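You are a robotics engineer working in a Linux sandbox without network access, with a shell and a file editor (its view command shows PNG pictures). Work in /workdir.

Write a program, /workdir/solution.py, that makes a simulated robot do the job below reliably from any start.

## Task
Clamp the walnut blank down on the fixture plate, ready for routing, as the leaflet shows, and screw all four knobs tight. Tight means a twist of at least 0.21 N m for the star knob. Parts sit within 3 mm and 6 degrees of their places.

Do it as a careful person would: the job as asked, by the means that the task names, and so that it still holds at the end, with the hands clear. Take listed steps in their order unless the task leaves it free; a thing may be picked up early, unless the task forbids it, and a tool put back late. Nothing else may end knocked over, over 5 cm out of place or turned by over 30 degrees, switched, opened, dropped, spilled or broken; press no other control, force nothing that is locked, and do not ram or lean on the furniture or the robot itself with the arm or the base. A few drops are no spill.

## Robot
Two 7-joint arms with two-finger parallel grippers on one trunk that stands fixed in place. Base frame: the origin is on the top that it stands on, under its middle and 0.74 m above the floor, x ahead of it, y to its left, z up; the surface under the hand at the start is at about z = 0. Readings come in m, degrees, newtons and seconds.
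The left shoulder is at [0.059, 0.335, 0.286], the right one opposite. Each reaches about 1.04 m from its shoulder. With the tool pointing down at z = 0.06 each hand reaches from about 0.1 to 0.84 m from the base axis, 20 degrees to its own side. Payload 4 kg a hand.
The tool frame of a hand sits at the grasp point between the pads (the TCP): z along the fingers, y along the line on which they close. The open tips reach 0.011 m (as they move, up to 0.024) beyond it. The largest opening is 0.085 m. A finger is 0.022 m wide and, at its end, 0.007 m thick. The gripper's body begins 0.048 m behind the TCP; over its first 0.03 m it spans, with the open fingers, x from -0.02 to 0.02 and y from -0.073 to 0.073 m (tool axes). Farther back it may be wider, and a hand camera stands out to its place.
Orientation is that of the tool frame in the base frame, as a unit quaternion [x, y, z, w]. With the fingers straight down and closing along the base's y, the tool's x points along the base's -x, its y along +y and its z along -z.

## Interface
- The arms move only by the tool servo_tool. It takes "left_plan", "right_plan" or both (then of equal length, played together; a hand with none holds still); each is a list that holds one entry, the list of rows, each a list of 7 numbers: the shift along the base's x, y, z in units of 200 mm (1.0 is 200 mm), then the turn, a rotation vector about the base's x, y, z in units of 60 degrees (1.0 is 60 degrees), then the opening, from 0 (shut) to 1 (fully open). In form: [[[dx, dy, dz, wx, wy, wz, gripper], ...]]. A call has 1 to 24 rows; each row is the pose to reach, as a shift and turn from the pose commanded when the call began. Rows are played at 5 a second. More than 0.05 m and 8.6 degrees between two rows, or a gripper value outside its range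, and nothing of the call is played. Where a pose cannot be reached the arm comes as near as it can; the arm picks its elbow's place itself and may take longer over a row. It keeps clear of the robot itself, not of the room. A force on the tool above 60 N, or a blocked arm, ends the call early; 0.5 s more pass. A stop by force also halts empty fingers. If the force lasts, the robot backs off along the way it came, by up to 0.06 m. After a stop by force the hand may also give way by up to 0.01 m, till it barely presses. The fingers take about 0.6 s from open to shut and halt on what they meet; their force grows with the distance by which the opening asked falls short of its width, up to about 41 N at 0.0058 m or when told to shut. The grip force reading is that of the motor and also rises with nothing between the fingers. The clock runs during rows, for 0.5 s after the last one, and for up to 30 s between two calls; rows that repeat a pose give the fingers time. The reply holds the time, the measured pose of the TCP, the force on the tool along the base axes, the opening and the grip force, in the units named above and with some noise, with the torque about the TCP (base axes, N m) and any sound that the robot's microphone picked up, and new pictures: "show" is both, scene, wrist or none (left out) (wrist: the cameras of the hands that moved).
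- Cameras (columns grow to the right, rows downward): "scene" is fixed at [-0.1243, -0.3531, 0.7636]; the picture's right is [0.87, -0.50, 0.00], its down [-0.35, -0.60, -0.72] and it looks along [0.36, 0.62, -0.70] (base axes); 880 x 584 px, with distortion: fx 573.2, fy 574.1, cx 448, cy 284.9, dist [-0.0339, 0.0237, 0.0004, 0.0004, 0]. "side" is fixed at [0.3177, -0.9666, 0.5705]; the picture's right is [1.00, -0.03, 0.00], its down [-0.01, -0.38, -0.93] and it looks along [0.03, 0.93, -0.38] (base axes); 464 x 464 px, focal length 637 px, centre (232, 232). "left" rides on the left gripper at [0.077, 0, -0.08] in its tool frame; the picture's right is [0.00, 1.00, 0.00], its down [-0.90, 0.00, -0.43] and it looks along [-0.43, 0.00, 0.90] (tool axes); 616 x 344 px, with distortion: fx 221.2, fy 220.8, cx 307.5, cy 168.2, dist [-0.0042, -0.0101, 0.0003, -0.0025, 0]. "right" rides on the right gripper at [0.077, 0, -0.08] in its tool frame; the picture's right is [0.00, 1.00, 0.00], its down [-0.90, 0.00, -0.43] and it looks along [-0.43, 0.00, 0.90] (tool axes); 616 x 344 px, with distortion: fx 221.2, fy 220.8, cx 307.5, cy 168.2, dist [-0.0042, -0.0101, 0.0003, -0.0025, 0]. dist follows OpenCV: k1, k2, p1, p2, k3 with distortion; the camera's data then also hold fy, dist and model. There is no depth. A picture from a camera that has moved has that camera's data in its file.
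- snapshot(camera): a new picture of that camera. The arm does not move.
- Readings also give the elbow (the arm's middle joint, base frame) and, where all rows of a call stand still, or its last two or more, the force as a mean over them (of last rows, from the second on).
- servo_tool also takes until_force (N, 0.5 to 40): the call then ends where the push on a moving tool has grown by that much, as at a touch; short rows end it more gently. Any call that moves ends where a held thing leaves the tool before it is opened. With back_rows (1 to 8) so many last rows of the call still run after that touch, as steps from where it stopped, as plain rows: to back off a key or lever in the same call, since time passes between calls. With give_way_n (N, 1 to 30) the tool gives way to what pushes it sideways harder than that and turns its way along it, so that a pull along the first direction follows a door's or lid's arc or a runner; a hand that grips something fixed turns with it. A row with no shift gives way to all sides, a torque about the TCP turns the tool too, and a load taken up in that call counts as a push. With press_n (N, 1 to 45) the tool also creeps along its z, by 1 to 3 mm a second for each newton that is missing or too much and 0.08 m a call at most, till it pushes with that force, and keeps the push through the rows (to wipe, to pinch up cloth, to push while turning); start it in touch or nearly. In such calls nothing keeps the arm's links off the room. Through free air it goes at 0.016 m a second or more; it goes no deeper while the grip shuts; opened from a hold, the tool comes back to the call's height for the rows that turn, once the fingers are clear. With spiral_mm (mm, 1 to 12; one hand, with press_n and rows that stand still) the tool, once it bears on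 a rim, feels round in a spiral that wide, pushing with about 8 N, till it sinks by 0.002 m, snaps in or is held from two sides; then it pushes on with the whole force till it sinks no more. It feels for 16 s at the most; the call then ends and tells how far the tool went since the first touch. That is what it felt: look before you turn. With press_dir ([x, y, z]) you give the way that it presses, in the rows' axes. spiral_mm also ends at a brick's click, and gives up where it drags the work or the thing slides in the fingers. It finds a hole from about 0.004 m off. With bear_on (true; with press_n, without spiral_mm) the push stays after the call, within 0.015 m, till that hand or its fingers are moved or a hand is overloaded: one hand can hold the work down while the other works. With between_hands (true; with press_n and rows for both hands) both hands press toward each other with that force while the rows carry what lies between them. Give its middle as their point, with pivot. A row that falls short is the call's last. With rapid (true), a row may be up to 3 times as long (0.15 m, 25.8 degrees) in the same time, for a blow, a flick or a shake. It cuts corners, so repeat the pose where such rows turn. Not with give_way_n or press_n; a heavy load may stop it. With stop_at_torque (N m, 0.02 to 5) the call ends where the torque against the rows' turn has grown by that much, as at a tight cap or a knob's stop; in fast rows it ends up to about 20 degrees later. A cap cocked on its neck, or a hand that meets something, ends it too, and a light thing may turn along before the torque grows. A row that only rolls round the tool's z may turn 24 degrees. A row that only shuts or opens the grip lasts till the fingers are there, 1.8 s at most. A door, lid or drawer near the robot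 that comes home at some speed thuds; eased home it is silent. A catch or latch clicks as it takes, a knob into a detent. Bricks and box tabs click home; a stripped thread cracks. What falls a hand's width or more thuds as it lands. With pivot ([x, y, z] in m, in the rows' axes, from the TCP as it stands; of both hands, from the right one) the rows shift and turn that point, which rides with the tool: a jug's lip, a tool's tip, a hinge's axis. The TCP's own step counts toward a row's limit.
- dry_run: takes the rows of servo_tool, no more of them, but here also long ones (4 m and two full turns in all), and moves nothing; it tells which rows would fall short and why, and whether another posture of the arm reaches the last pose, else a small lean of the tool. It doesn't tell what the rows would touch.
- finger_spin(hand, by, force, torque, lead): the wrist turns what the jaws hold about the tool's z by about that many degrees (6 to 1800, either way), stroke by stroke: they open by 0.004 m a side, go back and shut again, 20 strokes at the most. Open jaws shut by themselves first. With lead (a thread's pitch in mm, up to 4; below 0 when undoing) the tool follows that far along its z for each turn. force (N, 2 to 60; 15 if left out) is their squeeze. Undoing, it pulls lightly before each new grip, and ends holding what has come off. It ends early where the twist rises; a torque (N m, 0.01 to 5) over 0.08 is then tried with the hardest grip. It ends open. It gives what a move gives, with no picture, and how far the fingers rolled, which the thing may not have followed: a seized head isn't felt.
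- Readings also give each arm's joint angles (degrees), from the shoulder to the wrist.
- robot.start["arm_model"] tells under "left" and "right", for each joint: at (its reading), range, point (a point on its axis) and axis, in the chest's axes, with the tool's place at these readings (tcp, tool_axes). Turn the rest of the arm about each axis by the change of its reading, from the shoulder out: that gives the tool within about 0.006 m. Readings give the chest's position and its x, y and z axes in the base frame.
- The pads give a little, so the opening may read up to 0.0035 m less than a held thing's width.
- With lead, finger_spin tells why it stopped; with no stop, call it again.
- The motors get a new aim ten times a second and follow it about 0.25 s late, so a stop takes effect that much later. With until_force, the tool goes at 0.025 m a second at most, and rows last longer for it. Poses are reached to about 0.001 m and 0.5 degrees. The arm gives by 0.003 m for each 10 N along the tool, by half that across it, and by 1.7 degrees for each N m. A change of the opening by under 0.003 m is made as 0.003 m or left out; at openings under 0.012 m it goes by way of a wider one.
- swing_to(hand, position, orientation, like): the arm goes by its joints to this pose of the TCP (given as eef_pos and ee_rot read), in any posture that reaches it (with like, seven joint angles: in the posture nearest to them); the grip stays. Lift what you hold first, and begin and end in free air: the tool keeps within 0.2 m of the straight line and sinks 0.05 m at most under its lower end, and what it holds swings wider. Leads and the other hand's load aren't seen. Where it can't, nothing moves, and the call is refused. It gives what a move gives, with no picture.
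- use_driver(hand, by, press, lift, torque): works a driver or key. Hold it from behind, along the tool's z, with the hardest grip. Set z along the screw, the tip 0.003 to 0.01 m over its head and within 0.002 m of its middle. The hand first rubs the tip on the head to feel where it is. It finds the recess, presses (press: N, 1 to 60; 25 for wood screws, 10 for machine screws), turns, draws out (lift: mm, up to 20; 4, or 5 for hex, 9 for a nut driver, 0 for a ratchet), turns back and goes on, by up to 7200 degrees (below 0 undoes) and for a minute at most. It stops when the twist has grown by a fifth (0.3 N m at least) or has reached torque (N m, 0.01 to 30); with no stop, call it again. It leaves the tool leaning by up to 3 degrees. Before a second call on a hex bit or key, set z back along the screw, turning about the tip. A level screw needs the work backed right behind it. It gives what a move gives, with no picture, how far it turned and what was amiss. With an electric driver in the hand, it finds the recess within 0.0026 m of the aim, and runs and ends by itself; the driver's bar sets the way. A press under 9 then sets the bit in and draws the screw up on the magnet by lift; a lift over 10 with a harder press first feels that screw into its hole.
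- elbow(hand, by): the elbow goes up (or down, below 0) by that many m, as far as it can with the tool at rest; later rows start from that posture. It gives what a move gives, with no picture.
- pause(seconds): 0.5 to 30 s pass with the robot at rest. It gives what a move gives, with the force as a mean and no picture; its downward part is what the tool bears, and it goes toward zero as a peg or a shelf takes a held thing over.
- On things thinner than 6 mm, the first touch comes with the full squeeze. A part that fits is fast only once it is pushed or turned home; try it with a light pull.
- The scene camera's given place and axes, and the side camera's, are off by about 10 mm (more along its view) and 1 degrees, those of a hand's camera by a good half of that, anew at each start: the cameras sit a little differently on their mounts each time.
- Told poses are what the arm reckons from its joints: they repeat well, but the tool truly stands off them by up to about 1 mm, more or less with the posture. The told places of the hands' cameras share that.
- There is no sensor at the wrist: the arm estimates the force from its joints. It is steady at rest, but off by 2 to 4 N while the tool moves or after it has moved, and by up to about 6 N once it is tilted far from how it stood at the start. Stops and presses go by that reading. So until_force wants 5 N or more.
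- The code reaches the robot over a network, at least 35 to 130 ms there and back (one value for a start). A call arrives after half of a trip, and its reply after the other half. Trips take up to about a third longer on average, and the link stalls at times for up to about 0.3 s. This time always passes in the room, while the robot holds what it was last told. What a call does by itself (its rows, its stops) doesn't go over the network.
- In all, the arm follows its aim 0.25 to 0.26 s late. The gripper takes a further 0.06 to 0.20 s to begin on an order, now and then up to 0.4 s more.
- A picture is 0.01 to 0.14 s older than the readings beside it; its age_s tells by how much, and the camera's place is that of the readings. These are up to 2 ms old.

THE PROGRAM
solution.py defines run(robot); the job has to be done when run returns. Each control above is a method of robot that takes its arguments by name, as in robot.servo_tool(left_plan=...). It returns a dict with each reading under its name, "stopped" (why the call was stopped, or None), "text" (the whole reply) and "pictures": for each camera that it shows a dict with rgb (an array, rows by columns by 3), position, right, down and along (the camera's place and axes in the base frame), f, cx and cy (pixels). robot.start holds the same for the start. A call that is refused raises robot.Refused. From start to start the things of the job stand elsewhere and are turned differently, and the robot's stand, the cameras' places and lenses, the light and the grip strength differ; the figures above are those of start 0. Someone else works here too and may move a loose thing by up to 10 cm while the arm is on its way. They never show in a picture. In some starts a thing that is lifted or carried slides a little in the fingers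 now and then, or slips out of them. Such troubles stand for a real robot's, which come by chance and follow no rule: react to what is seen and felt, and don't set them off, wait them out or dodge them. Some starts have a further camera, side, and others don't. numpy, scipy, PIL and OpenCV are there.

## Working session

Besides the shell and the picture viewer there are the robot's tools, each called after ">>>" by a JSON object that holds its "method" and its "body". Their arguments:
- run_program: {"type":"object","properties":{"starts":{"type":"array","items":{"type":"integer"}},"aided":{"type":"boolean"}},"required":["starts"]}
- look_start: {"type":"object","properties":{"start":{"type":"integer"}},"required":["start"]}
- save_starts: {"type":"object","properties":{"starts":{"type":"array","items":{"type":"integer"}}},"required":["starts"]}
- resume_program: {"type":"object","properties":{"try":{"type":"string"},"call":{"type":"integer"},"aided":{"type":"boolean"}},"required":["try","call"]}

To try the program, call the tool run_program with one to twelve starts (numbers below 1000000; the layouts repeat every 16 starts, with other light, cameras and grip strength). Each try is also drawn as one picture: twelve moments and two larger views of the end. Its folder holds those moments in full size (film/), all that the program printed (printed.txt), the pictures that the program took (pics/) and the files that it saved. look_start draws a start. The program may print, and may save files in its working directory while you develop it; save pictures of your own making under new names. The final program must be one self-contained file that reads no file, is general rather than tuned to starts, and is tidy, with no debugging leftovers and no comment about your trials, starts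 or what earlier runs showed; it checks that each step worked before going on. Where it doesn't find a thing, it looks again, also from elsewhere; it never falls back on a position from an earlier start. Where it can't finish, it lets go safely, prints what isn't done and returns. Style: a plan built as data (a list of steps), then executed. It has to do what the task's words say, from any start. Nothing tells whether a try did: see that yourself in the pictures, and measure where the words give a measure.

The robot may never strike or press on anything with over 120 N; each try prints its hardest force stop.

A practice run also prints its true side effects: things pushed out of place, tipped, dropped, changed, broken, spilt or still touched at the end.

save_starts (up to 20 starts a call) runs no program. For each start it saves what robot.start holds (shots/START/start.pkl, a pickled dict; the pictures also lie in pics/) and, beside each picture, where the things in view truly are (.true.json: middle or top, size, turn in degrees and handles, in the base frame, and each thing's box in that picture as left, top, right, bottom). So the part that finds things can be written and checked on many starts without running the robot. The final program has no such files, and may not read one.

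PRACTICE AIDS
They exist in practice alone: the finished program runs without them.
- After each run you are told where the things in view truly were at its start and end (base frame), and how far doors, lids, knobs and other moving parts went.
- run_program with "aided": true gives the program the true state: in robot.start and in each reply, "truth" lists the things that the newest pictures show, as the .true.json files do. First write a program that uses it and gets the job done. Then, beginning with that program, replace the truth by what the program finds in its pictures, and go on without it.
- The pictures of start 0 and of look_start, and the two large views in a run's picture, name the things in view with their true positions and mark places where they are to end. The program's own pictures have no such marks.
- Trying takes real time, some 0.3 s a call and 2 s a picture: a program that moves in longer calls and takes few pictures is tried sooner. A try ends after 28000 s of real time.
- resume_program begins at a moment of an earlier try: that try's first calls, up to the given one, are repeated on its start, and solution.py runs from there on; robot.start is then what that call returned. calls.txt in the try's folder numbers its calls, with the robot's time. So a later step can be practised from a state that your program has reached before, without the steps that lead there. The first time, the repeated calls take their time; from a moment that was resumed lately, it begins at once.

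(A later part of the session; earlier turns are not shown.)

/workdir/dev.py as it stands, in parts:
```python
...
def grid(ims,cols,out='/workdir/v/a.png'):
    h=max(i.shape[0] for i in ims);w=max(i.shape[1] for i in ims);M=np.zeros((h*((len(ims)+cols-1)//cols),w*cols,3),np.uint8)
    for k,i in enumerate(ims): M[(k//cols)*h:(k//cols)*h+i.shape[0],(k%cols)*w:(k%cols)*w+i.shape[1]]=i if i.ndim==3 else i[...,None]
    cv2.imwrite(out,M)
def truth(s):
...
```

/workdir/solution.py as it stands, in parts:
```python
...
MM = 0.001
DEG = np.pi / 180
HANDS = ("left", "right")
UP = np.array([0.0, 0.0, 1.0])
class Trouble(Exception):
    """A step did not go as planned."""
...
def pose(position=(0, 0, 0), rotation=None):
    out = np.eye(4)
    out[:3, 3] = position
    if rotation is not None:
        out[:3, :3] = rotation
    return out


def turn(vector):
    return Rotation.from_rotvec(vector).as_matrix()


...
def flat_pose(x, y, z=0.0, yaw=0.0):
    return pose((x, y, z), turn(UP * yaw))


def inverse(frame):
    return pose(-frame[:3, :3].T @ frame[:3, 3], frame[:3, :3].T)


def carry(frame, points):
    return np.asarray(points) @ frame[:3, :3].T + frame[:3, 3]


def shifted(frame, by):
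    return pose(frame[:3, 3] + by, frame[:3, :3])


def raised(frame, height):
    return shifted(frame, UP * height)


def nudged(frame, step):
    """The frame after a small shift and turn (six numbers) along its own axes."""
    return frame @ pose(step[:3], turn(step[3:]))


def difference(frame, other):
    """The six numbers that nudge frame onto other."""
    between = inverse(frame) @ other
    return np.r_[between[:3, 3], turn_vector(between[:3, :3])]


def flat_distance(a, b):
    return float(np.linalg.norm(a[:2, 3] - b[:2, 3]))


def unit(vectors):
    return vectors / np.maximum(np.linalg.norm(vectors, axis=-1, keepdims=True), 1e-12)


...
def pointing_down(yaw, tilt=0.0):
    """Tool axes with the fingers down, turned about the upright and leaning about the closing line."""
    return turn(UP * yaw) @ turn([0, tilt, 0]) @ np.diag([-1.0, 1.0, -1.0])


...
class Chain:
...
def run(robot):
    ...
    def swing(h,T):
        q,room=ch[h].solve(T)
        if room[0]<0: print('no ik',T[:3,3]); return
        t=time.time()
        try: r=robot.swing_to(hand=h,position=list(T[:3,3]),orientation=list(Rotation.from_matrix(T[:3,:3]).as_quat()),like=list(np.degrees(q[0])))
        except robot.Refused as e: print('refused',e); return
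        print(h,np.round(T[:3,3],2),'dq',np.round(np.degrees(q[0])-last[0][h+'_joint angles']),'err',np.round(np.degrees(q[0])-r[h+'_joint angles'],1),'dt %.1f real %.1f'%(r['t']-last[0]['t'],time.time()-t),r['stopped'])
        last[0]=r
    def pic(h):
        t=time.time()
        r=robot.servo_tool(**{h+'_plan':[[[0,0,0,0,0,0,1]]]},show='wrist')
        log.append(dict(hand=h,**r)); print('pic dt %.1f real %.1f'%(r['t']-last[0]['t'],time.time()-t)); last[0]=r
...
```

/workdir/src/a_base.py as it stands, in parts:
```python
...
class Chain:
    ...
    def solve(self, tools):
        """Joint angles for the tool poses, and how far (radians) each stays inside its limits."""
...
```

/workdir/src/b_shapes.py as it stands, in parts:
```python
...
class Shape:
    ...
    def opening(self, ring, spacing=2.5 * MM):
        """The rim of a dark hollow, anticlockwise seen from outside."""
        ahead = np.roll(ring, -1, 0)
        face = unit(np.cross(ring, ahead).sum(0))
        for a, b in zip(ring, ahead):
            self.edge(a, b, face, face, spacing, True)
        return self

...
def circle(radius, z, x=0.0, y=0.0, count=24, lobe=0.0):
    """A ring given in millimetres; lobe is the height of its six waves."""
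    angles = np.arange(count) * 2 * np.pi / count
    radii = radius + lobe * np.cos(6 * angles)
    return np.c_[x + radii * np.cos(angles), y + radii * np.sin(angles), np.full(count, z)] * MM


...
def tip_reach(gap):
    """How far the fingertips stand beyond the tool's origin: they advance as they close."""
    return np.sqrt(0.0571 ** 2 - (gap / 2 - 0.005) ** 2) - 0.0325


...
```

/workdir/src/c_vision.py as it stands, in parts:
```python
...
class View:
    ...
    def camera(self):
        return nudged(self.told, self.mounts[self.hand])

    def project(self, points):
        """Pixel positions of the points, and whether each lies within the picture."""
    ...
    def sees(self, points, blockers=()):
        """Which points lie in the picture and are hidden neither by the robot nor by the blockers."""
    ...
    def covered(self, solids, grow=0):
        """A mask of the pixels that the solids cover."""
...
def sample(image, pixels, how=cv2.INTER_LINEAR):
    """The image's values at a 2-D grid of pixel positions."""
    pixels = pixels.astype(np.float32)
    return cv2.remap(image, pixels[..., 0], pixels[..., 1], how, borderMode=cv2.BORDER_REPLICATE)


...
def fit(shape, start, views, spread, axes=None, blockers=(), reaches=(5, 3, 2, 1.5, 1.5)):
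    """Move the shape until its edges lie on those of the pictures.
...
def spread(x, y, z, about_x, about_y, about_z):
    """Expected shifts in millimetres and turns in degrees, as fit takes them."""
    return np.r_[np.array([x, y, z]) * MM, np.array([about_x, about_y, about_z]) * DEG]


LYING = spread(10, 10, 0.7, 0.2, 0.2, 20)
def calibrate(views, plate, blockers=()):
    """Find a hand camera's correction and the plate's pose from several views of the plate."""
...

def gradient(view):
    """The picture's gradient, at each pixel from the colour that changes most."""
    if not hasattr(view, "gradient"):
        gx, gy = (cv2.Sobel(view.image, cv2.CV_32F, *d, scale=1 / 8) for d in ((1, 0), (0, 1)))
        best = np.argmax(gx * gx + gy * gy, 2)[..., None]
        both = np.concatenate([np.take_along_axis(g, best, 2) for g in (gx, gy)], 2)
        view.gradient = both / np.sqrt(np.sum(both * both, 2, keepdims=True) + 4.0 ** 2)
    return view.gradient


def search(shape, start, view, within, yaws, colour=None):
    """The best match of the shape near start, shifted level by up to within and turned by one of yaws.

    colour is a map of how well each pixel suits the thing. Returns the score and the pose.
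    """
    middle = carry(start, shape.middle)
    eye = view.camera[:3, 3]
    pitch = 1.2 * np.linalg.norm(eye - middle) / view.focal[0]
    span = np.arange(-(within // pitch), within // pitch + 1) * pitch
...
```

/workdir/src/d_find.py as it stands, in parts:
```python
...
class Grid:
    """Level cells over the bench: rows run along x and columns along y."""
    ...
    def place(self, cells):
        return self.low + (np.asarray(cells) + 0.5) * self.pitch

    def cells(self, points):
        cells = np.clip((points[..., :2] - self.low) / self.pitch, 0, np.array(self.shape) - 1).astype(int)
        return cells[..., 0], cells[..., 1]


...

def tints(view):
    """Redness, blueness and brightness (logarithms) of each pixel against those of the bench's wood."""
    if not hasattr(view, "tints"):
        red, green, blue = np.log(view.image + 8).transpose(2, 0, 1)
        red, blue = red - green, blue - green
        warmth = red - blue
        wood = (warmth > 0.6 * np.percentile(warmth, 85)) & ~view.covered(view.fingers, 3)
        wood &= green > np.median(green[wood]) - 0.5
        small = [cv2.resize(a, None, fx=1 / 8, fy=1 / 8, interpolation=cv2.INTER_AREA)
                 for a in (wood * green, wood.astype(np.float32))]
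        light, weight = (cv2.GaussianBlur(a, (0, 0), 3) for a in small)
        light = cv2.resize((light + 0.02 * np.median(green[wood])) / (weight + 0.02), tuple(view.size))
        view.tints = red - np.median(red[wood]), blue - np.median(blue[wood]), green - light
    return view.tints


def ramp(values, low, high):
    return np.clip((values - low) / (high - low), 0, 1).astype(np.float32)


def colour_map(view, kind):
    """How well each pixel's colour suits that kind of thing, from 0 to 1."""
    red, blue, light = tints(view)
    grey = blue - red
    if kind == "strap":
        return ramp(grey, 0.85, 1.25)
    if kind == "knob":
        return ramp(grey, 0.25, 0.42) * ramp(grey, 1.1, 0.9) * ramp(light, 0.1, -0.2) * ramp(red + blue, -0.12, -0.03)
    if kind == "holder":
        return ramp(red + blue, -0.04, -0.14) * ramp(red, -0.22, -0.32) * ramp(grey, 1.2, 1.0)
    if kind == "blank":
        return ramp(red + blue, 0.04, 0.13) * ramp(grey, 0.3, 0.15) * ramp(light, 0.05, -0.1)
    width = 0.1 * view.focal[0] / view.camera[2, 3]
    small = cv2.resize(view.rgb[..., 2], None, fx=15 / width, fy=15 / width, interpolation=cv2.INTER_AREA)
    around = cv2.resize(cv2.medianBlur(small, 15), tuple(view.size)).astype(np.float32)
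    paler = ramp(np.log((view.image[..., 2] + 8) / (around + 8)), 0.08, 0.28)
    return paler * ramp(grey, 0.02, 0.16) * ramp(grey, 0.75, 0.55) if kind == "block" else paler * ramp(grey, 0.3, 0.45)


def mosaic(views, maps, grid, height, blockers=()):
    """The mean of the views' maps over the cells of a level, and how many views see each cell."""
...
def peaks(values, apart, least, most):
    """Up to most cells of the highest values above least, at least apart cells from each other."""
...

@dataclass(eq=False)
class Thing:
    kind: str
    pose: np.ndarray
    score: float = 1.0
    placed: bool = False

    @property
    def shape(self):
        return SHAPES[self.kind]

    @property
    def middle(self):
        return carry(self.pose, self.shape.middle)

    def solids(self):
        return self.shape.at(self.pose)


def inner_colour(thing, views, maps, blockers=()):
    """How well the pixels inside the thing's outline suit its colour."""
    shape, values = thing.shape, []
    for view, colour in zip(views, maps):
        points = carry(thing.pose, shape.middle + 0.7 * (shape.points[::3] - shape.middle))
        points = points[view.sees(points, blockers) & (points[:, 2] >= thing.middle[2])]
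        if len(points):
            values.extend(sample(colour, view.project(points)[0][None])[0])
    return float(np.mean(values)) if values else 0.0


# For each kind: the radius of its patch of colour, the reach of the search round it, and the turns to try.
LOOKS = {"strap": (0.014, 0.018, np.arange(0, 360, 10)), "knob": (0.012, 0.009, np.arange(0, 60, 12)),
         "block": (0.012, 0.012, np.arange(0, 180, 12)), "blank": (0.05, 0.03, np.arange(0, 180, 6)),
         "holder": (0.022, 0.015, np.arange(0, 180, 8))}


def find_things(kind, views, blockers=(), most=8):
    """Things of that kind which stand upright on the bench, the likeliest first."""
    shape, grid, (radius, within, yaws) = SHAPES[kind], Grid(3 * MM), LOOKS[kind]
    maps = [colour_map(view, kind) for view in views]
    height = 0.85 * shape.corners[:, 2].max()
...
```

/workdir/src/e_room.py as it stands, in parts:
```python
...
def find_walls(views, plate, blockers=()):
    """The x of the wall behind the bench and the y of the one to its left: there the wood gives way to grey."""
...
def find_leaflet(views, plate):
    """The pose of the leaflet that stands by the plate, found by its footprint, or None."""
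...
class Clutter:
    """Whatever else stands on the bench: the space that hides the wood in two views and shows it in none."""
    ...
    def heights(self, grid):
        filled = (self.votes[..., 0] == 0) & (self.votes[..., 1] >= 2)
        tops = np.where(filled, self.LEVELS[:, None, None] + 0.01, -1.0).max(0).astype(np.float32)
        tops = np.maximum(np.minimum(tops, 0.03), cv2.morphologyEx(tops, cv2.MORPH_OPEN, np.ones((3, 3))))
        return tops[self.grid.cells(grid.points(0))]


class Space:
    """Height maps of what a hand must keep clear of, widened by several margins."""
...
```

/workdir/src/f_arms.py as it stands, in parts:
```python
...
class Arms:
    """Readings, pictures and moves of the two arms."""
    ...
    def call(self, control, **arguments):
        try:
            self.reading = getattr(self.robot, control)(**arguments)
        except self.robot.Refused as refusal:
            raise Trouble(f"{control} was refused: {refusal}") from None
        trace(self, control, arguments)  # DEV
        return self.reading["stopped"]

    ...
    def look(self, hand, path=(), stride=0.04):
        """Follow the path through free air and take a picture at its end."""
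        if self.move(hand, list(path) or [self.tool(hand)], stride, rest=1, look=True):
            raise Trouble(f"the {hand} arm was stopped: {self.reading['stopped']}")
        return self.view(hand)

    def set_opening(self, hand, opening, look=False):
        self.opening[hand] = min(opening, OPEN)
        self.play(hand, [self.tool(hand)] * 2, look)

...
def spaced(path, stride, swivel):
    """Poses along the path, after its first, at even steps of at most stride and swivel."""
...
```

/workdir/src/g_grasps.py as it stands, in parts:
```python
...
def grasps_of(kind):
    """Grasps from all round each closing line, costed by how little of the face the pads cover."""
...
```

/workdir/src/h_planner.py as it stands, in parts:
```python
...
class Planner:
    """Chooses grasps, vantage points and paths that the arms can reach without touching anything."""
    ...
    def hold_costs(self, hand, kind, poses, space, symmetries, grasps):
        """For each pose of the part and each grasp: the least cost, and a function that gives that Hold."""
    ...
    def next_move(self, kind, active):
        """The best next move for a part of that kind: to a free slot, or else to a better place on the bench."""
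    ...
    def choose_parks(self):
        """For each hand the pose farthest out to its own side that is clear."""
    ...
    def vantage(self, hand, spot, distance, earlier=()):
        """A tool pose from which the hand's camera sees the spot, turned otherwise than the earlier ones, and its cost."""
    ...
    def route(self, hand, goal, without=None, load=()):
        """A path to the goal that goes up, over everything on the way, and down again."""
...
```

```bash
cd /workdir && ls runs/007_start17/pics | head -8; df -h . | tail -1; python3 - <<'E'
p='src/d_find.py';s=open(p).read()
a=s.index('@dataclass(eq=False)\nclass Thing')
s=s[:a]+'''@dataclass(eq=False)
class Thing:
    kind: str
    pose: np.ndarray
    score: float = 1.0

    @property
    def shape(self):
        return SHAPES[self.kind]

    @property
    def middle(self):
        return carry(self.pose, self.shape.middle)

    def solids(self):
        return self.shape.at(self.pose)

    def overlaps(self, solids):
        """Whether it reaches well into one of the solids."""
        points = carry(self.pose, self.shape.middle + np.vstack([k * (self.shape.points[::4] - self.shape.middle)
                                                                 for k in (0.2, 0.6)]))
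        return any(np.mean(solid.distance(points) < 0) > 0.1 for solid in solids)


def inner_colour(thing, views, blockers=()):
    """How well the pixels inside the thing's outline suit its colour."""
    shape, values = thing.shape, []
    for view in views:
        points = carry(thing.pose, shape.middle + 0.7 * (shape.points[::3] - shape.middle))
        points = points[view.sees(points, blockers) & (points[:, 2] >= thing.middle[2])]
        if len(points):
            values.extend(sample(colour_map(view, thing.kind), view.project(points)[0][None])[0])
    return float(np.mean(values)) if values else 0.0


def best_views(views, middle, radius, blockers=(), most=4):
    """The views that show the place most fully, nearly and squarely, the best first."""
    ring = middle + circle(0.7 * radius / MM, 0, count=12)
    ranks = [view.sees(ring, blockers).mean() ** 3 * unit(view.camera[:3, 3] - middle)[2]
             / np.linalg.norm(view.camera[:3, 3] - middle) for view in views]
    return [views[k] for k in np.argsort(ranks)[::-1][:most] if ranks[k] > 0.2 * max(ranks)]


# For each kind: the radius of its patch of colour, the reach of the search round it, and the turns to try.
LOOKS = {"strap": (0.014, 0.018, np.arange(0, 360, 10)), "knob": (0.012, 0.009, np.arange(0, 60, 12)),
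         "blank": (0.05, 0.03, np.arange(0, 180, 6)), "holder": (0.022, 0.015, np.arange(0, 180, 8)),
         "block": (0.012, 0.012, np.arange(0, 180, 12))}


def find_things(kind, views, likely, blockers=(), most=8):
    """Things of that kind which stand upright on the bench, the best first. likely weighs places from 0 to 1."""
    shape, grid, (radius, within, yaws) = SHAPES[kind], Grid(3 * MM), LOOKS[kind]
    height = 0.85 * shape.corners[:, 2].max()
    level, _ = mosaic(views, [colour_map(view, kind) for view in views], grid, height, blockers)
    level *= likely(grid.points(height)) > 0
    heat = cv2.GaussianBlur(level, (0, 0), 0.6 * radius / grid.pitch)
    heat -= 0.7 * cv2.GaussianBlur(level, (0, 0), 2.5 * radius / grid.pitch)
    found = []
    for cell in peaks(heat * likely(grid.points(height)), (shape.radius + 0.006) / grid.pitch, 0.1, most):
        start = flat_pose(*(grid.place(cell) - shape.middle[:2]))
        good = best_views(views, carry(start, shape.middle), shape.radius, blockers)
        if good:
            _, start = search(shape, start, good[0], within, yaws * DEG, colour_map(good[0], kind))
            found.append(judge(kind, start, good, blockers))
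            found[-1].score *= float(likely(found[-1].middle))
    return sorted(found, key=lambda thing: -thing.score)


def judge(kind, start, views, blockers=()):
    """The thing fitted to the views, scored by its edges and its colour. A strap is tried both ways round."""
    shape, middle = SHAPES[kind], carry(start, SHAPES[kind].middle)
    starts = [start] + [pose(middle, turn(UP * np.pi)) @ shifted(start, -middle)] * (kind == "strap")
    seen = max((fit(shape, start, views, LYING, None, blockers, (3, 2, 1.5, 1.5)) for start in starts),
               key=lambda seen: seen.support)
    thing = Thing(kind, seen.pose)
    thing.score = seen.support * min(1.0, 0.3 + inner_colour(thing, views, blockers)) * min(1.0, 0.4 + seen.visible)
    return thing
'''
s=s.replace('''def tints(view):
    """Redness, blueness and brightness (logarithms) of each pixel against those of the bench's wood."""
    if not hasattr(view, "tints"):
        red, green, blue = np.log(view.image + 8).transpose(2, 0, 1)
        red, blue = red - green, blue - green
        warmth = red - blue
        wood = (warmth > 0.6 * np.percentile(warmth, 85)) & ~view.covered(view.fingers, 3)
        wood &= green > np.median(green[wood]) - 0.5
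        small = [cv2.resize(a, None, fx=1 / 8, fy=1 / 8, interpolation=cv2.INTER_AREA)
                 for a in (wood * green, wood.astype(np.float32))]
        light, weight = (cv2.GaussianBlur(a, (0, 0), 3) for a in small)
        light = cv2.resize((light + 0.02 * np.median(green[wood])) / (weight + 0.02), tuple(view.size))
        view.tints = red - np.median(red[wood]), blue - np.median(blue[wood]), green - light
    return view.tints
''','''@functools.lru_cache(maxsize=32)
def tints(view):
    """Redness, blueness and brightness (logarithms) of each pixel against those of the bench's wood."""
    red, green, blue = np.log(view.image + 8).transpose(2, 0, 1)
    red, blue = red - green, blue - green
    warmth = red - blue
    wood = (warmth >= min(0.6 * np.percentile(warmth, 85), warmth.max())) & ~view.covered(view.fingers, 3)
    wood &= green > np.median(green[wood]) - 0.5
    small = [cv2.resize(a, None, fx=1 / 8, fy=1 / 8, interpolation=cv2.INTER_AREA)
             for a in (wood * green, wood.astype(np.float32))]
    light, weight = (cv2.GaussianBlur(a, (0, 0), 3) for a in small)
    light = cv2.resize((light + 0.02 * np.median(green[wood])) / (weight + 0.02), tuple(view.size))
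    return red - np.median(red[wood]), blue - np.median(blue[wood]), green - light
''')
s=s.replace("def colour_map(view, kind):","@functools.lru_cache(maxsize=32)\ndef colour_map(view, kind):")
open(p,'w').write(s)
p='src/c_vision.py';s=open(p).read()
a=s.index('def gradient(view):');b=s.index('def search(')
s=s[:a]+'''@functools.lru_cache(maxsize=32)
def gradient(view):
    """The picture's gradient, at each pixel from the colour that changes most."""
    gx, gy = (cv2.Sobel(view.image, cv2.CV_32F, *d, scale=1 / 8) for d in ((1, 0), (0, 1)))
    best = np.argmax(gx * gx + gy * gy, 2)[..., None]
    both = np.concatenate([np.take_along_axis(g, best, 2) for g in (gx, gy)], 2)
    return both / np.sqrt(np.sum(both * both, 2, keepdims=True) + 4.0 ** 2)


'''+s[b:]
open(p,'w').write(s)
E
cat > src/i_bench.py <<'E'


# ---------------------------------------------------------------- what stands where

COUNTS = {"pin": 2, "blank": 1, "block": 4, "strap": 4, "knob": 4}
SURE = 0.5


class Bench:
    """What the pictures have shown of the bench."""

    def __init__(self):
        self.plate, self.plates, self.cameras = None, {}, {}
        self.leaflet = self.holder = self.walls = None
        self.things, self.slots, self.clutter = [], slots(), Clutter()

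    def loose(self, kind=None):
        seated = [slot.thing for slot in self.slots]
        return [thing for thing in self.things if kind in (None, thing.kind) and thing not in seated]

    def missing(self, kind):
        return COUNTS[kind] - sum(thing.kind == kind for thing in self.things)

    def solids(self, without=None):
        things = [Thing("plate", self.plate), self.leaflet, self.holder] + self.things
        return [solid for thing in things if thing not in (None, without) for solid in thing.solids()]

    def space(self, without=None):
        columns = [rod(np.array([x, y, 0]), np.array([x, y, 0.6]), ARM_RADIUS) for x, y in self.feet]
        return Space(self.solids(without) + TRUNK + columns, self.clutter.heights(Space.GRID), self.walls)

    def likely(self, points):
        """How likely a part is to lie at each point: on the bench near the plate, and not in the leaflet."""
        weight = ramp(np.linalg.norm(points - self.plate[:3, 3], axis=-1), 0.85, 0.55)
        weight = weight * np.all(points[..., :2] < self.walls, -1) * (points[..., 0] > -0.08)
        for solid in self.leaflet.solids() if self.leaflet else ():
            weight = weight * (solid.distance(points) > 0)
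        return weight

    def map_room(self, views):
        leaflet = find_leaflet(views, self.plate)
        if leaflet is not None:
            self.leaflet = Thing("leaflet", leaflet)
        self.walls = find_walls(views, self.plate, self.leaflet.solids() if self.leaflet else ())

    def pin_poses(self, holder):
        return [holder @ flat_pose(side * HOLDER_PINS * MM, 0, HOLDER_FLOOR * MM) for side in (1, -1)]

    def find(self, kind, views):
        """Add the parts of that kind which the views show and which are not known yet."""
        if kind == "pin" and self.holder is None:
            found = find_things("holder", views, self.likely, self.solids())
            if found and found[0].score > 0.4:
                self.holder = found[0]
                self.things += [Thing("pin", pin) for pin in self.pin_poses(self.holder.pose)]
        elif kind != "pin":
            for thing in find_things(kind, views, self.likely, self.solids(), 6 + self.missing(kind)):
                note("   seen", kind, thing.middle[:2] * 1000, yaw_of(thing.pose), round(thing.score, 2))  # DEV
                if self.missing(kind) and thing.score > SURE and not thing.overlaps(self.solids()):
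                    self.things.append(thing)

    def refit(self, thing, view):
        """Fit a loose thing to a close view. Returns whether it is still about where it was."""
        blockers = self.solids(thing)
        if thing.kind == "pin" and thing.overlaps([rod(pin[:3, 3], raised(pin, 0.05)[:3, 3], 0.008)
                                                   for pin in self.pin_poses(self.holder.pose)]):
            start = search(self.holder.shape, self.holder.pose, view, 0.005, np.arange(-4, 5, 2) * DEG)[1]
            held = judge("holder", start, [view], self.solids(self.holder))
            start = min(self.pin_poses(held.pose), key=lambda pin: flat_distance(pin, thing.pose))
            seen = fit(thing.shape, start, [view], spread(0.5, 0.5, 0.3, 0.2, 0.2, 0.01), None, blockers, (2, 1.5, 1.5))
            note("   holder", held.score, difference(self.holder.pose, held.pose)[:3] * 1000, "pin", seen.support, difference(start, seen.pose)[:3] * 1000)  # DEV
            self.holder.pose, thing.pose = held.pose, seen.pose
            return held.score > 0.35
        start = search(thing.shape, thing.pose, view, 0.007, np.arange(-9, 10, 3) * DEG, colour_map(view, thing.kind))[1]
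        seen = judge(thing.kind, start, [view], blockers)
        note("   refit", thing.kind, round(seen.score, 2), (seen.middle - thing.middle) * 1000, yaw_of(seen.pose) - yaw_of(thing.pose))  # DEV
        if seen.score > 0.45:
            thing.pose = seen.pose
        return seen.score > 0.45
E
cat > src/j_job.py <<'E'


# ---------------------------------------------------------------- the job

class Job:
    """The actions that the plan's steps name."""

    def __init__(self, robot):
        self.arms, self.bench = Arms(robot), Bench()
        self.planner = Planner(self.arms, self.bench)
        self.bench.feet = [self.arms.chains[hand].shoulder[:2] for hand in HANDS]
        self.views = [self.arms.view(hand) for hand in HANDS]
        self.bench.cameras = {view.hand: inverse(view.tool) @ view.told for view in self.views}
        self.active, self.held = "left", None

    # -- getting about

    def park(self, hand):
        park = self.planner.parks[hand]
        if flat_distance(self.arms.tool(hand), park) > 0.01:
            self.arms.move(hand, self.planner.route(hand, park))

    def take_turn(self, hand):
        self.park(HANDS[hand == "left"])
        self.active = hand

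    def look_at(self, spot, distance, hands=HANDS, earlier=()):
        """A picture of the spot by whichever of the hands gets the better one, or None."""
        choices = [(hand, *self.planner.vantage(hand, spot, distance, earlier)) for hand in hands]
        hand, tool, cost = min(choices, key=lambda choice: choice[2] + 3 * (choice[0] != self.active))
        note("  vantage", hand, tool[:3, 3] * 1000, cost)  # DEV
        if not np.isfinite(cost):
            return None
        self.take_turn(hand)
        self.arms.opening[hand] = OPEN
        return self.arms.look(hand, self.planner.route(hand, tool))

    # -- finding things

    def find_plate(self):
        arms, bench = self.arms, self.bench
        for hand, side in (("right", -1), ("left", 1)):
            arms.swing(hand, pose((0.3, side * 0.36, 0.36), pointing_down(np.pi, 15 * DEG)))
            self.views.append(arms.look(hand))
        bench.plate = find_plate(self.views)
        for hand, x, y in (("left", 0.3, 0.1), ("left", 0.3, 0.42), ("right", 0.3, -0.1), ("right", 0.3, -0.42)):
            if bench.plate is None:
                self.views.append(arms.look(hand, [pose((x, y, 0.34), pointing_down(np.pi, 15 * DEG))]))
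                bench.plate = find_plate(self.views[-1:])
        if bench.plate is None:
            raise Trouble("the fixture plate is not in sight")
        bench.plates = dict.fromkeys(HANDS, bench.plate)
        bench.map_room(self.views)
        self.planner.choose_parks()

    def survey(self, hand):
        """Calibrate the hand's camera on the plate, then look over that hand's side of the bench."""
        bench, views = self.bench, []
        for distance in (0.3, 0.28, 0.3, 0.26, 0.34):
            view = self.look_at(raised(bench.plate, PLATE_TOP * MM)[:3, 3], distance, [hand], [v.tool for v in views])
            views += [view] if view else []
            if len(views) >= 3:
                bench.plates[hand], doubt = calibrate(views, bench.plate)
                note("  calibrated", hand, self.arms.mounts[hand] * [1e3, 1e3, 1e3, 57, 57, 57], bench.plates[hand][:3, 3] * 1000, yaw_of(bench.plates[hand]), doubt * 1000)  # DEV
                if doubt < 0.6 * MM:
                    break
        if len(views) < 3 or doubt > 2 * MM:
            raise Trouble(f"the {hand} camera gets no good view of the plate")
        if hand == "left":
            bench.plate = bench.plates[hand]
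        for x, y in ((0.1, 0.3), (-0.15, 0.3), (-0.2, 0.0), (-0.15, -0.3), (0.0, -0.45), (0.15, -0.33)):
            spot = bench.plate[:3, 3] + [x, y, 0]
            if (spot[1] > 0.05) == (hand == "left"):
                views.append(self.look_at(spot, 0.37, [hand]))
        self.views += [view for view in views if view]

    def find_parts(self):
        bench = self.bench
        bench.map_room(self.views)
        for kind in ("strap", "knob", "blank", "pin", "block"):
            bench.find(kind, self.views)
        for view in self.views:
            bench.clutter.add(view, bench.solids(), bench.walls)
        for kind in COUNTS:
            self.look_for(kind)

    def look_for(self, kind, near=None):
        """Look for the missing parts of that kind: first near a point, then all round the plate."""
        bench, views = self.bench, []
        spots = [(near * [1, 1, 0], distance) for distance in (0.24, 0.32)] if near is not None else []
        spots += [(bench.plate[:3, 3] + [x, y, 0], 0.27) for y in (0.3, 0.0, -0.3) for x in (-0.18, 0.0, 0.18)]
        for spot, distance in spots:
            if not bench.missing(kind):
                return
            view = self.look_at(spot, distance, earlier=[view.tool for view in views[-1:]])
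            if view:
                views.append(view)
                bench.find(kind, views[-2:])
        if bench.missing(kind):
            raise Trouble(f"a {kind} is not in sight")

    # -- handling parts

    def assemble(self, kind):
        """Bring one part of that kind to a free slot."""
        trouble = None
        for _ in range(10):
            try:
                self.look_for(kind)
                move = self.planner.next_move(kind, self.active)
                note(" move", kind, move.take.hand, move.thing.middle * 1000, "->", (move.goal.pose if isinstance(move.goal, Slot) else move.goal)[:3, 3] * 1000, "cost %.1f" % move.cost, "lean", [round(np.degrees(np.arccos(-t[2, 2]))) for t in [move.take.tool(move.thing.pose)]], move.take.grasp.width, move.take.opening)  # DEV
                grip = self.pick(move)
                self.put(move, grip)
                if isinstance(move.goal, Slot):
                    return
            except Trouble as error:
                trouble = error
                note(" TROUBLE", error)  # DEV
                if self.held: raise  # DEV
        raise trouble or Trouble(f"the {kind} did not get to its place")

    def pick(self, move):
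        """Take the part and lift it. Returns its pose in the tool's frame."""
        arms, bench, thing, hold = self.arms, self.bench, move.thing, move.take
        hand, before = hold.hand, Thing(thing.kind, thing.pose)
        self.take_turn(hand)
        arms.opening[hand] = hold.opening
        view = arms.look(hand, self.planner.route(hand, raised(hold.tool(thing.pose), HOVER)))
        if not bench.refit(thing, view):
            bench.things.remove(thing)
            bench.find(thing.kind, [view])
            self.look_for(thing.kind, before.middle)
            raise Trouble(f"the {thing.kind} is no longer where it was")
        if abs(difference(before.pose, thing.pose)[5]) > 20 * DEG:
            raise Trouble(f"the {thing.kind} lies the other way round")
        tool = hold.tool(thing.pose)
        arms.move(hand, [raised(tool, HOVER), raised(tool, 0.045)], 0.02)
        stopped = arms.move(hand, [tool], 0.005, rest=1, until_force=10)
        note("   at grasp", difference(tool, arms.tool(hand)) * [1e3, 1e3, 1e3, 57, 57, 57])  # DEV
        if stopped or np.linalg.norm(arms.tool(hand)[:3, 3] - tool[:3, 3]) > 2.5 * MM:
            self.planner.failed.append((hand, tool))
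            arms.move(hand, [raised(arms.tool(hand), HOVER)], 0.02)
            raise Trouble(f"the fingers did not get round the {thing.kind}")
        arms.set_opening(hand, 0.0, look=True)
        grip = inverse(arms.tool(hand)) @ thing.pose
        note("   gap", arms.gap(hand) * 1000, hold.grasp.width * 1000)  # DEV
        if not -4.5 * MM < arms.gap(hand) - hold.grasp.width < 2.5 * MM:
            arms.set_opening(hand, hold.opening)
            arms.move(hand, [raised(arms.tool(hand), HOVER)], 0.02)
            raise Trouble(f"the fingers did not close on the {thing.kind}")
        self.held = thing
        seen = fit(thing.shape, thing.pose, [arms.view(hand)], spread(1.5, 1.5, 0.3, 0.2, 0.2, 2), None, bench.solids(thing), (3, 2, 1.5))
        note("   closed", seen.support, seen.visible, difference(inverse(grip), inverse(seen.pose) @ arms.tool(hand)) * [1e3, 1e3, 1e3, 57, 57, 57])  # DEV
        grip = self.centred(grip, hold)
        arms.move(hand, spaced([arms.tool(hand), raised(arms.tool(hand), 0.018)], 0.006, 1), 0.006 if thing.kind == "pin" else 0.02)
        return grip

    @staticmethod
    def centred(grip, hold):
        """The part's pose in the tool's frame once the pads have squared and centred it."""
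        planned = inverse(hold.tool(np.eye(4)))
        off = difference(np.eye(4), grip @ inverse(planned))
        return nudged(np.eye(4), off * [1, 0, 1, 0, 1, 0]) @ planned

    def in_hand(self, view, thing, grip):
        """The part's pose in the tool's frame as the view shows it."""
        axes = nudged(view.tool, np.r_[0, 0, tip_reach(view.gap) - 0.008, 0, 0, 0])
        seen = fit(thing.shape, view.tool @ grip, [view], spread(1.5, 0.5, 1.0, 0.5, 1.5, 0.5), axes, (), (4, 3, 2, 1.5))
        note("   in hand", "%.2f %.2f" % (seen.support, seen.visible), difference(axes, seen.pose @ inverse(view.tool @ grip) @ axes) * [1e3, 1e3, 1e3, 57, 57, 57])  # DEV
        return inverse(view.tool) @ seen.pose

    def put(self, move, grip):
        arms, bench, thing, hold, slot = self.arms, self.bench, move.thing, move.leave, move.goal
        hand, seating = hold.hand, isinstance(move.goal, Slot)
        relabel = move.take.symmetry @ inverse(hold.symmetry)
        grip = grip @ relabel
        goal, entry = (bench.plates[hand] @ slot.pose, slot.entry) if seating else (slot, 0.0)
        load = carry(grip, np.vstack([thing.shape.points[::4], thing.shape.corners]))
        view = arms.look(hand, self.planner.route(hand, raised(goal @ inverse(grip), entry + 0.014), thing, load))
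        seen_grip = self.in_hand(view, thing, grip)
        if seating:
            blockers = bench.solids(thing)[5:] + thing.shape.at(view.tool @ grip)
            seen = fit(SHAPES["plate"], bench.plates[hand], [view], spread(1, 1, 0.4, 0.1, 0.1, 0.2), goal, blockers, (3, 2, 1.5))
            note("   plate", "%.2f %.2f" % (seen.support, seen.visible), difference(goal, seen.pose @ slot.pose) * [1e3, 1e3, 1e3, 57, 57, 57])  # DEV
            goal = shifted(goal, ((seen.pose @ slot.pose)[:3, 3] - goal[:3, 3]) * [1, 1, 0])
        tool = goal @ inverse(grip)
        arms.move(hand, [raised(tool, entry + 0.01), raised(tool, entry + 0.005)], 0.005, rest=1)
        note("   above", difference(raised(tool, entry + 0.005), arms.tool(hand)) * [1e3, 1e3, 1e3, 57, 57, 57])  # DEV
        if thing.kind == "knob" and seating:
            self.screw(hand, tool, entry)
        else:
            stopped = arms.move(hand, [raised(tool, entry + 0.004), raised(tool, -0.0015)], 0.0025, until_force=9)
            short = arms.tool(hand)[2, 3] - tool[2, 3]
            note("   down", stopped, difference(tool, arms.tool(hand)) * [1e3, 1e3, 1e3, 57, 57, 57], arms.reading[hand + "_ft_force"])  # DEV
            if short > 2 * MM:
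                arms.call("servo_tool", **{hand + "_plan": [[[0, 0, 0, 0, 0, 0, 0]] * 4]}, press_n=10, spiral_mm=3, press_dir=[0, 0, -1], show="wrist")
                note("   spiral", arms.reading["stopped"], difference(tool, arms.tool(hand)) * [1e3, 1e3, 1e3, 57, 57, 57], arms.reading["text"][:300])  # DEV
                if arms.tool(hand)[2, 3] - tool[2, 3] > 2 * MM:
                    raise Trouble(f"the {thing.kind} does not go home")
        arms.set_opening(hand, hold.opening)
        self.held, thing.pose = None, goal
        view = arms.look(hand, [raised(arms.tool(hand), 0.05)], 0.02)
        seen = fit(thing.shape, goal, [view], spread(2, 2, 2, 2, 2, 3 if thing.kind != "knob" else 30), None, bench.solids(thing), (3, 2, 1.5))
        note("   placed", "%.2f %.2f" % (seen.support, seen.visible), difference(goal, seen.pose) * [1e3, 1e3, 1e3, 57, 57, 57])  # DEV
        if seating:
            slot.thing = thing

    def screw(self, hand, tool, entry):
        arms = self.arms
        stopped = arms.move(hand, [raised(tool, entry + 0.004), raised(tool, -0.0015)], 0.0015, until_force=6)
        note("   touch", stopped, difference(tool, arms.tool(hand)) * [1e3, 1e3, 1e3, 57, 57, 57], arms.reading[hand + "_ft_force"])  # DEV
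        for _ in range(4):
            arms.call("finger_spin", hand=hand, by=1800, lead=1.25, torque=0.3, force=20)
            note("   spin", (arms.tool(hand)[:3, 3] - tool[:3, 3]) * 1000, arms.reading["t"], arms.reading["text"])  # DEV
            if arms.reading["stopped"]:
                break

    def finish(self):
        for hand in (self.active, HANDS[self.active == "left"]):
            self.park(hand)


PLAN = ([("find the fixture plate", Job.find_plate, ())]
        + [(f"survey the bench with the {hand} hand", Job.survey, (hand,)) for hand in HANDS]
        + [("find the parts", Job.find_parts, ())]
        + [(f"fit {kind} {number} of {count}", Job.assemble, (kind,))
           for kind, count in COUNTS.items() for number in range(1, count + 1)]
        + [("take the hands away", Job.finish, ())])


def run(robot):
    job = Job(robot)
    for number, (words, action, arguments) in enumerate(PLAN):
        note("STEP", words, job.arms.reading["t"]); checkpoint(job, number)  # DEV
        try:
            action(job, *arguments)
        except Trouble as trouble:
            print(f"Stopped: {trouble}. Not done: {', '.join(step[0] for step in PLAN[number:])}.")
            return
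    print("The blank is clamped and all four knobs are tight.")
E
cat > src/z_dev.py <<'E'


import pickle, time, traceback
np.set_printoptions(precision=2, suppress=True, linewidth=170)
_TRACE = []
def yaw_of(P): return round(float(np.degrees(np.arctan2(P[1, 0], P[0, 0]))), 1)
def note(*a):
    with open("notes.txt", "a") as f: print("#%d" % len(_TRACE), *[round(float(x), 2) if isinstance(x, (float, np.floating)) else x for x in a], file=f)
def trace(arms, control, arguments):
    r = dict(arms.reading); r["pictures"] = {k: {a: b for a, b in p.items() if a != "rgb"} for k, p in r.get("pictures", {}).items()}
    r["control"], r["arguments"], r["cpu"] = control, arguments, time.process_time()
    _TRACE.append(r)
    if r["stopped"] or "sound" in r["text"].lower(): note("      call", control, r["stopped"], [l for l in r["text"].split("\n") if "sound" in l.lower()])
def checkpoint(job, number):
    b = job.bench
    state = dict(call=len(_TRACE), number=number, mounts={h: m.copy() for h, m in job.arms.mounts.items()}, plate=b.plate, plates=dict(b.plates), walls=b.walls,
                 leaflet=b.leaflet and b.leaflet.pose, holder=b.holder and b.holder.pose, things=[(t.kind, t.pose) for t in b.things],
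                 slots=[b.things.index(s.thing) if s.thing else None for s in b.slots], parks=job.planner.parks, active=job.active, opening=dict(job.arms.opening),
                 clutter=np.packbits((b.clutter.votes[..., 0] == 0) & (b.clutter.votes[..., 1] >= 2)))
    _STATES.append(state)
_STATES = []
_run = run
def run(robot):
    t = time.time()
    try: _run(robot)
    except Exception: note(traceback.format_exc()); print(traceback.format_exc()[-600:])
    finally:
        start = dict(robot.start); start["pictures"] = {k: {a: b for a, b in p.items() if a != "rgb"} for k, p in start["pictures"].items()}
        pickle.dump((start, _TRACE, _STATES), open("trace.pkl", "wb")); print("real %.0f cpu %.0f sim %.0f" % (time.time() - t, time.process_time(), _TRACE[-1]["t"] if _TRACE else 0))
E
cat > build.py <<'E'
import glob,sys
dev='final' not in sys.argv
s=''.join(open(f).read() for f in sorted(glob.glob('/workdir/src/[a-y]_*.py')))
if dev: s+=open('/workdir/src/z_dev.py').read()
else: s=''.join(l for l in s.splitlines(True) if not l.rstrip().endswith('# DEV'))
compile(s,'solution.py','exec');open('/workdir/solution.py','w').write(s);print(len(s.splitlines()),'lines')
E
python3 build.py; python3 -m pyflakes solution.py 2>&1 | head
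```

```text
000_left.json
000_left.png
000_right.json
000_right.png
000_scene.json
000_scene.png
000_side.json
000_side.png
/dev/vda        252G  1.7G   80G   3% /
1667 lines
python3.13: No module named pyflakes
```

```bash
cd /workdir && cat >> dev.py <<'E'
def note(*a): pass
def trace(*a): pass
PLATES={0:(.37,.22),1:(.32,-.03),2:(.32,-.03),3:(.32,-.03),4:(.32,-.03),5:(.32,-.03),6:(.32,-.03),7:(.32,.07),8:(.32,-.03),9:(.32,.07),10:(.32,-.13),11:(.32,-.03),12:(.32,-.13),13:(.37,.22),14:(.37,.42),15:(.32,-.03)}
E
cat > t8.py <<'E'
from dev import *
class Fake:
    class Refused(Exception): pass
    def __init__(s): s.start=dict(_st0)
_st0=pickle.load(open('shots/0/start.pkl','rb'))
def setup(s):
    job=Job(Fake());b=job.bench;px,py=PLATES[s]
    b.plate=flat_pose(px,py);b.plates=dict.fromkeys(HANDS,b.plate);b.walls=np.array([px+0.375,py+0.725])
    L={0:([.615,.255],-90),14:([.624,.4985],-87.3)}.get(s)
    for f in glob.glob(f'shots/{s}/pics/*.true.json')+glob.glob(f'shots/{s+32}/pics/*.true.json'):
        for t in json.load(open(f))['things']:
            if t['name']=='fixture leaflet': L=(t['centre'][:2],t['yaw'])
    b.leaflet=Thing('leaflet',flat_pose(*L[0],0,(L[1]+90)*DEG)@flat_pose(-0.0965,0))
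    b.things=[Thing(k,p) for k,p in truth(s)]
    pins=[t.pose for t in b.things if t.kind=='pin']
    if len(pins)==2: b.holder=Thing('holder',flat_pose(*((pins[0]+pins[1])/2)[:2,3],0,np.pi/2))
    g=b.clutter.grid;P=g.points(0)[...,:2]-[px,py]
    for c,r,h in (((0.08,-0.448),0.04,0.14),((-0.07,-0.45),0.054,0.025)):
        for k,z in enumerate(Clutter.LEVELS):
            if z<h: b.clutter.votes[k][np.linalg.norm(P-c,axis=2)<r]=[0,2]
    job.planner.choose_parks()
    def at(h,T):
        q=job.arms.chains[h].solve(T)[0][0];r=job.arms.reading
        r[h+'_eef_pos']=T[:3,3];r[h+'_ee_rot']=Rotation.from_matrix(T[:3,:3]).as_quat();r[h+'_joint angles']=np.degrees(q)
    for h in HANDS: at(h,job.planner.parks[h])
    return job,at
def lean(T): return round(np.degrees(np.arccos(min(1,-T[2,2]))))
if __name__=='__main__':
  for s in map(int,sys.argv[1:]):
    job,at=setup(s);b=job.bench;pl=job.planner;out=[];t0=time.time();rows=0
    def go(h,T,*a):
        global rows
        o=HANDS[h=='left']
        if flat_distance(job.arms.tool(o),pl.parks[o])>0.01: go2(o,pl.parks[o])
        job.active=h;return go2(h,T,*a)
    def go2(h,T,*a):
        global rows
        p=pl.route(h,T,*a);rows+=len(spaced([job.arms.tool(h)]+p,0.04,7.8*DEG));at(h,T);return max(x[2,3] for x in p)
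    try:
      for h in HANDS:
        E=[]
        for d in (0.3,0.28,0.3):
            T,c=pl.vantage(h,b.plate[:3,3]+[0,0,.024],d,E);E.append(T);out.append('v%.0f'%c)
            if np.isfinite(c): go(h,T)
      for kind in COUNTS:
        out.append('| '+kind+('?%d'%b.missing(kind) if b.missing(kind) else ''))
        while b.loose(kind):
            m=pl.next_move(kind,job.active);h=m.take.hand;T=m.take.tool(m.thing.pose)
            job.arms.opening[h]=m.take.opening;job.arms.reading[h+'_finger_gap']=m.take.opening
            go(h,raised(T,HOVER));sl=isinstance(m.goal,Slot);G=b.plate@m.goal.pose if sl else m.goal;T2=m.leave.tool(G)
            at(h,raised(T,0.018));job.arms.opening[h]=0;job.arms.reading[h+'_finger_gap']=m.take.grasp.width
            z=go(h,raised(T2,0.014+(m.goal.entry if sl else 0)),m.thing,carry(inverse(T2)@G,m.thing.shape.corners))
            m.thing.pose=G;at(h,raised(T2,0.05))
            if sl: m.goal.thing=m.thing
            out.append('%s%.0f%s%s%s'%(h[0].upper(),m.cost,'' if sl else '>',('/%d°'%lean(T) if lean(T) else ''),'w' if m.take.grasp.width>0.07 else '')+('^%.0f'%(z*100) if z>0.18 else ''))
    except Trouble as e: out.append(str(e))
    print(s,' '.join(out),'rows',rows,'%.0fs'%(time.time()-t0),flush=True)
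E
(OMP_NUM_THREADS=1 python3 t8.py 0 1 2 3 4 5 6 7 > v/o1.txt 2>&1 & OMP_NUM_THREADS=1 python3 t8.py 8 9 10 11 12 13 14 15 > v/o2.txt 2>&1; wait); cat v/o1.txt v/o2.txt
```

```text
0 v2 v3 v4 v2 v3 v4 | pin L5/15° L3/15° | blank L5/15° | block L2 L2 L3/15° L6/15° | strap L3 L5 L13/15° L34 | knob L0 L2 R2 R23>/30° R0 rows 533 26s
1 v2 v3 v4 v2 v3 v4 | pin R3 R6/30° | blank R4/15° | block R1 R2 R8/15° L11/30°^25 | strap L5 L5 L6 L16/15° | knob L3 R3^26 R3 R20>/30° R1 rows 602 26s
2 v2 v3 v4 v2 v3 v4 | pin R3 R6/30° | blank R2 | block R0 R1 L8/15°^21 the left arm has no clear way rows 309 11s
3 v2 v3 v4 v2 v3 v4 | pin R3 R6/30° | blank L5 | block L2 R3 R2 L9/30° | strap L4 L6 R9/15° R17/15° | knob L2 L1 L1 R25>/45° R0 rows 703 26s
4 v2 v3 v4 v2 v3 v4 | pin R3 R6/30° | blank R2 | block R0 R1 L3^18 L3/15° | strap L6 L7 R9/15° R12/30° | knob L2 L1 L1 L21>/30° R2 rows 587 26s
5 v2 v3 v4 v2 v3 v4 | pin R3 R6/30° | blank R2 | block R0 R2 R6/15° R13/30° | strap L4 L4 no hand can bring a strap to its place rows 380 18s
6 v2 v3 v4 v2 v3 v4 | pin R3 R6/30° | blank R18 | block R0 R3 L4 L9/15° | strap L3 L7 L9/15° no hand can bring a strap to its place rows 384 18s
7 v2 v3 v4 v2 v3 v4 | pin R6/30° R7/15° | blank L7/15° | block R3 R1 R3/15° no hand can bring a block to its place rows 378 15s
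8 v2 v3 v4 v2 v3 v4 | pin R3 R6/30° | blank R4 | block R0 R3 R9/15° R17/15° | strap L5 R11 L14w no hand can bring a strap to its place rows 462 21s
9 v2 v3 v4 v2 v3 v4 | pin R6/30° R7/15° | blank R5 | block R1 R2 R4/15° L5 | strap L3 L4 L4 R15/30° | knob R0^18 L2 L1 L4 rows 629 24s
10 v2 v3 v4 v2 v3 v4 | pin R1 R3/15° | blank R4 | block R1 L2 L7/15° L15/45° | strap L3 R11/15° R34 no hand can bring a strap to its place rows 418 17s
11 v2 v3 v4 v2 v3 v4 | pin R3 R6/15° | blank R2 | block R1 L6/15° L8/30° L12/30° | strap L2 R8 R7/15° no hand can bring a strap to its place rows 461 20s
12 v2 v3 v4 v2 v3 v4 | pin R1 R3/15° | blank R3 | block R1 L4 L3/15° the left arm has no clear way rows 243 12s
13 v2 v3 v4 v2 v3 v4 | pin L5/15° L3/15° | blank L5/15° | block L1^20 L3/15° L6^20 R17/15° | strap R3 R5 R5 L6 | knob L0 L1 R2 R0 rows 603 22s
14 v1 v3 v4 v3 v5 v6 | pin L4 L3/15° | blank L5/15° | block L1 L1 L3/15° L5/15° | strap L3 L10/15° L13/30° no hand can bring a strap to its place rows 372 18s
15 v2 v3 v4 v2 v3 v4 | pin R0 R2 | blank R2 | block R1 R1 L3 L17/30° | strap R5^20 R10/30°^19 L12/15° R17/30° | knob L3 L3 R32^19 R21>/30° R0 rows 730 27s
```

```bash
cd /workdir && cat > t9.py <<'E'
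from t8 import *
ims=[]
for s in (2,5,6,7,8,10,11,12,14):
    job,at=setup(s);b=job.bench;pl=job.planner
    S=b.space();im=cv2.applyColorMap(np.clip(np.maximum(S.tops[...,0],S.tops[...,5])*1500+30,0,255).astype(np.uint8),cv2.COLORMAP_BONE if 0 else cv2.COLORMAP_JET)
    im=cv2.resize(im[::-1,::-1],None,fx=1.3,fy=1.3)
    for t in b.things:
        if t.kind=='pin': continue
        sp=b.space(t);c=[pl.hold_costs(h,t.kind,[t.pose],sp,SYMMETRIES[t.kind],grasps_of(t.kind))[0].min() for h in HANDS]
        cell=S.GRID.cells(t.middle);p=(int((1025-cell[1])*1.3),int((500-cell[0])*1.3))
        if min(c)>9: cv2.putText(im,'%.0f'%min(c),p,0,0.5,(255,255,255),2);print(s,t.kind,t.middle[:2]*1000,round(yaw_of(t.pose)),np.round(c))
    y0=int((1025-S.GRID.cells(b.plate[:3,3])[1])*1.3);im=im[90:600,y0-300:y0+330].copy();cv2.putText(im,str(s),(5,25),0,0.8,(255,255,255),2);ims.append(im)
grid(ims,3)
E
python3 t9.py
```

```text
5 strap [82. -3.] 89 [inf inf]
5 strap [440.  29.] 86 [inf inf]
6 blank [172.  24.] -88 [11. 11.]
6 strap [ 138. -249.] 146 [inf inf]
7 block [440. 119.] -76 [inf inf]
8 strap [ 148. -266.] 108 [inf inf]
10 strap [ 369. -497.] -179 [inf 30.]
10 strap [444. -63.] -101 [inf inf]
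11 strap [  96. -228.] 166 [inf inf]
14 strap [172. 386.] 112 [inf inf]
```

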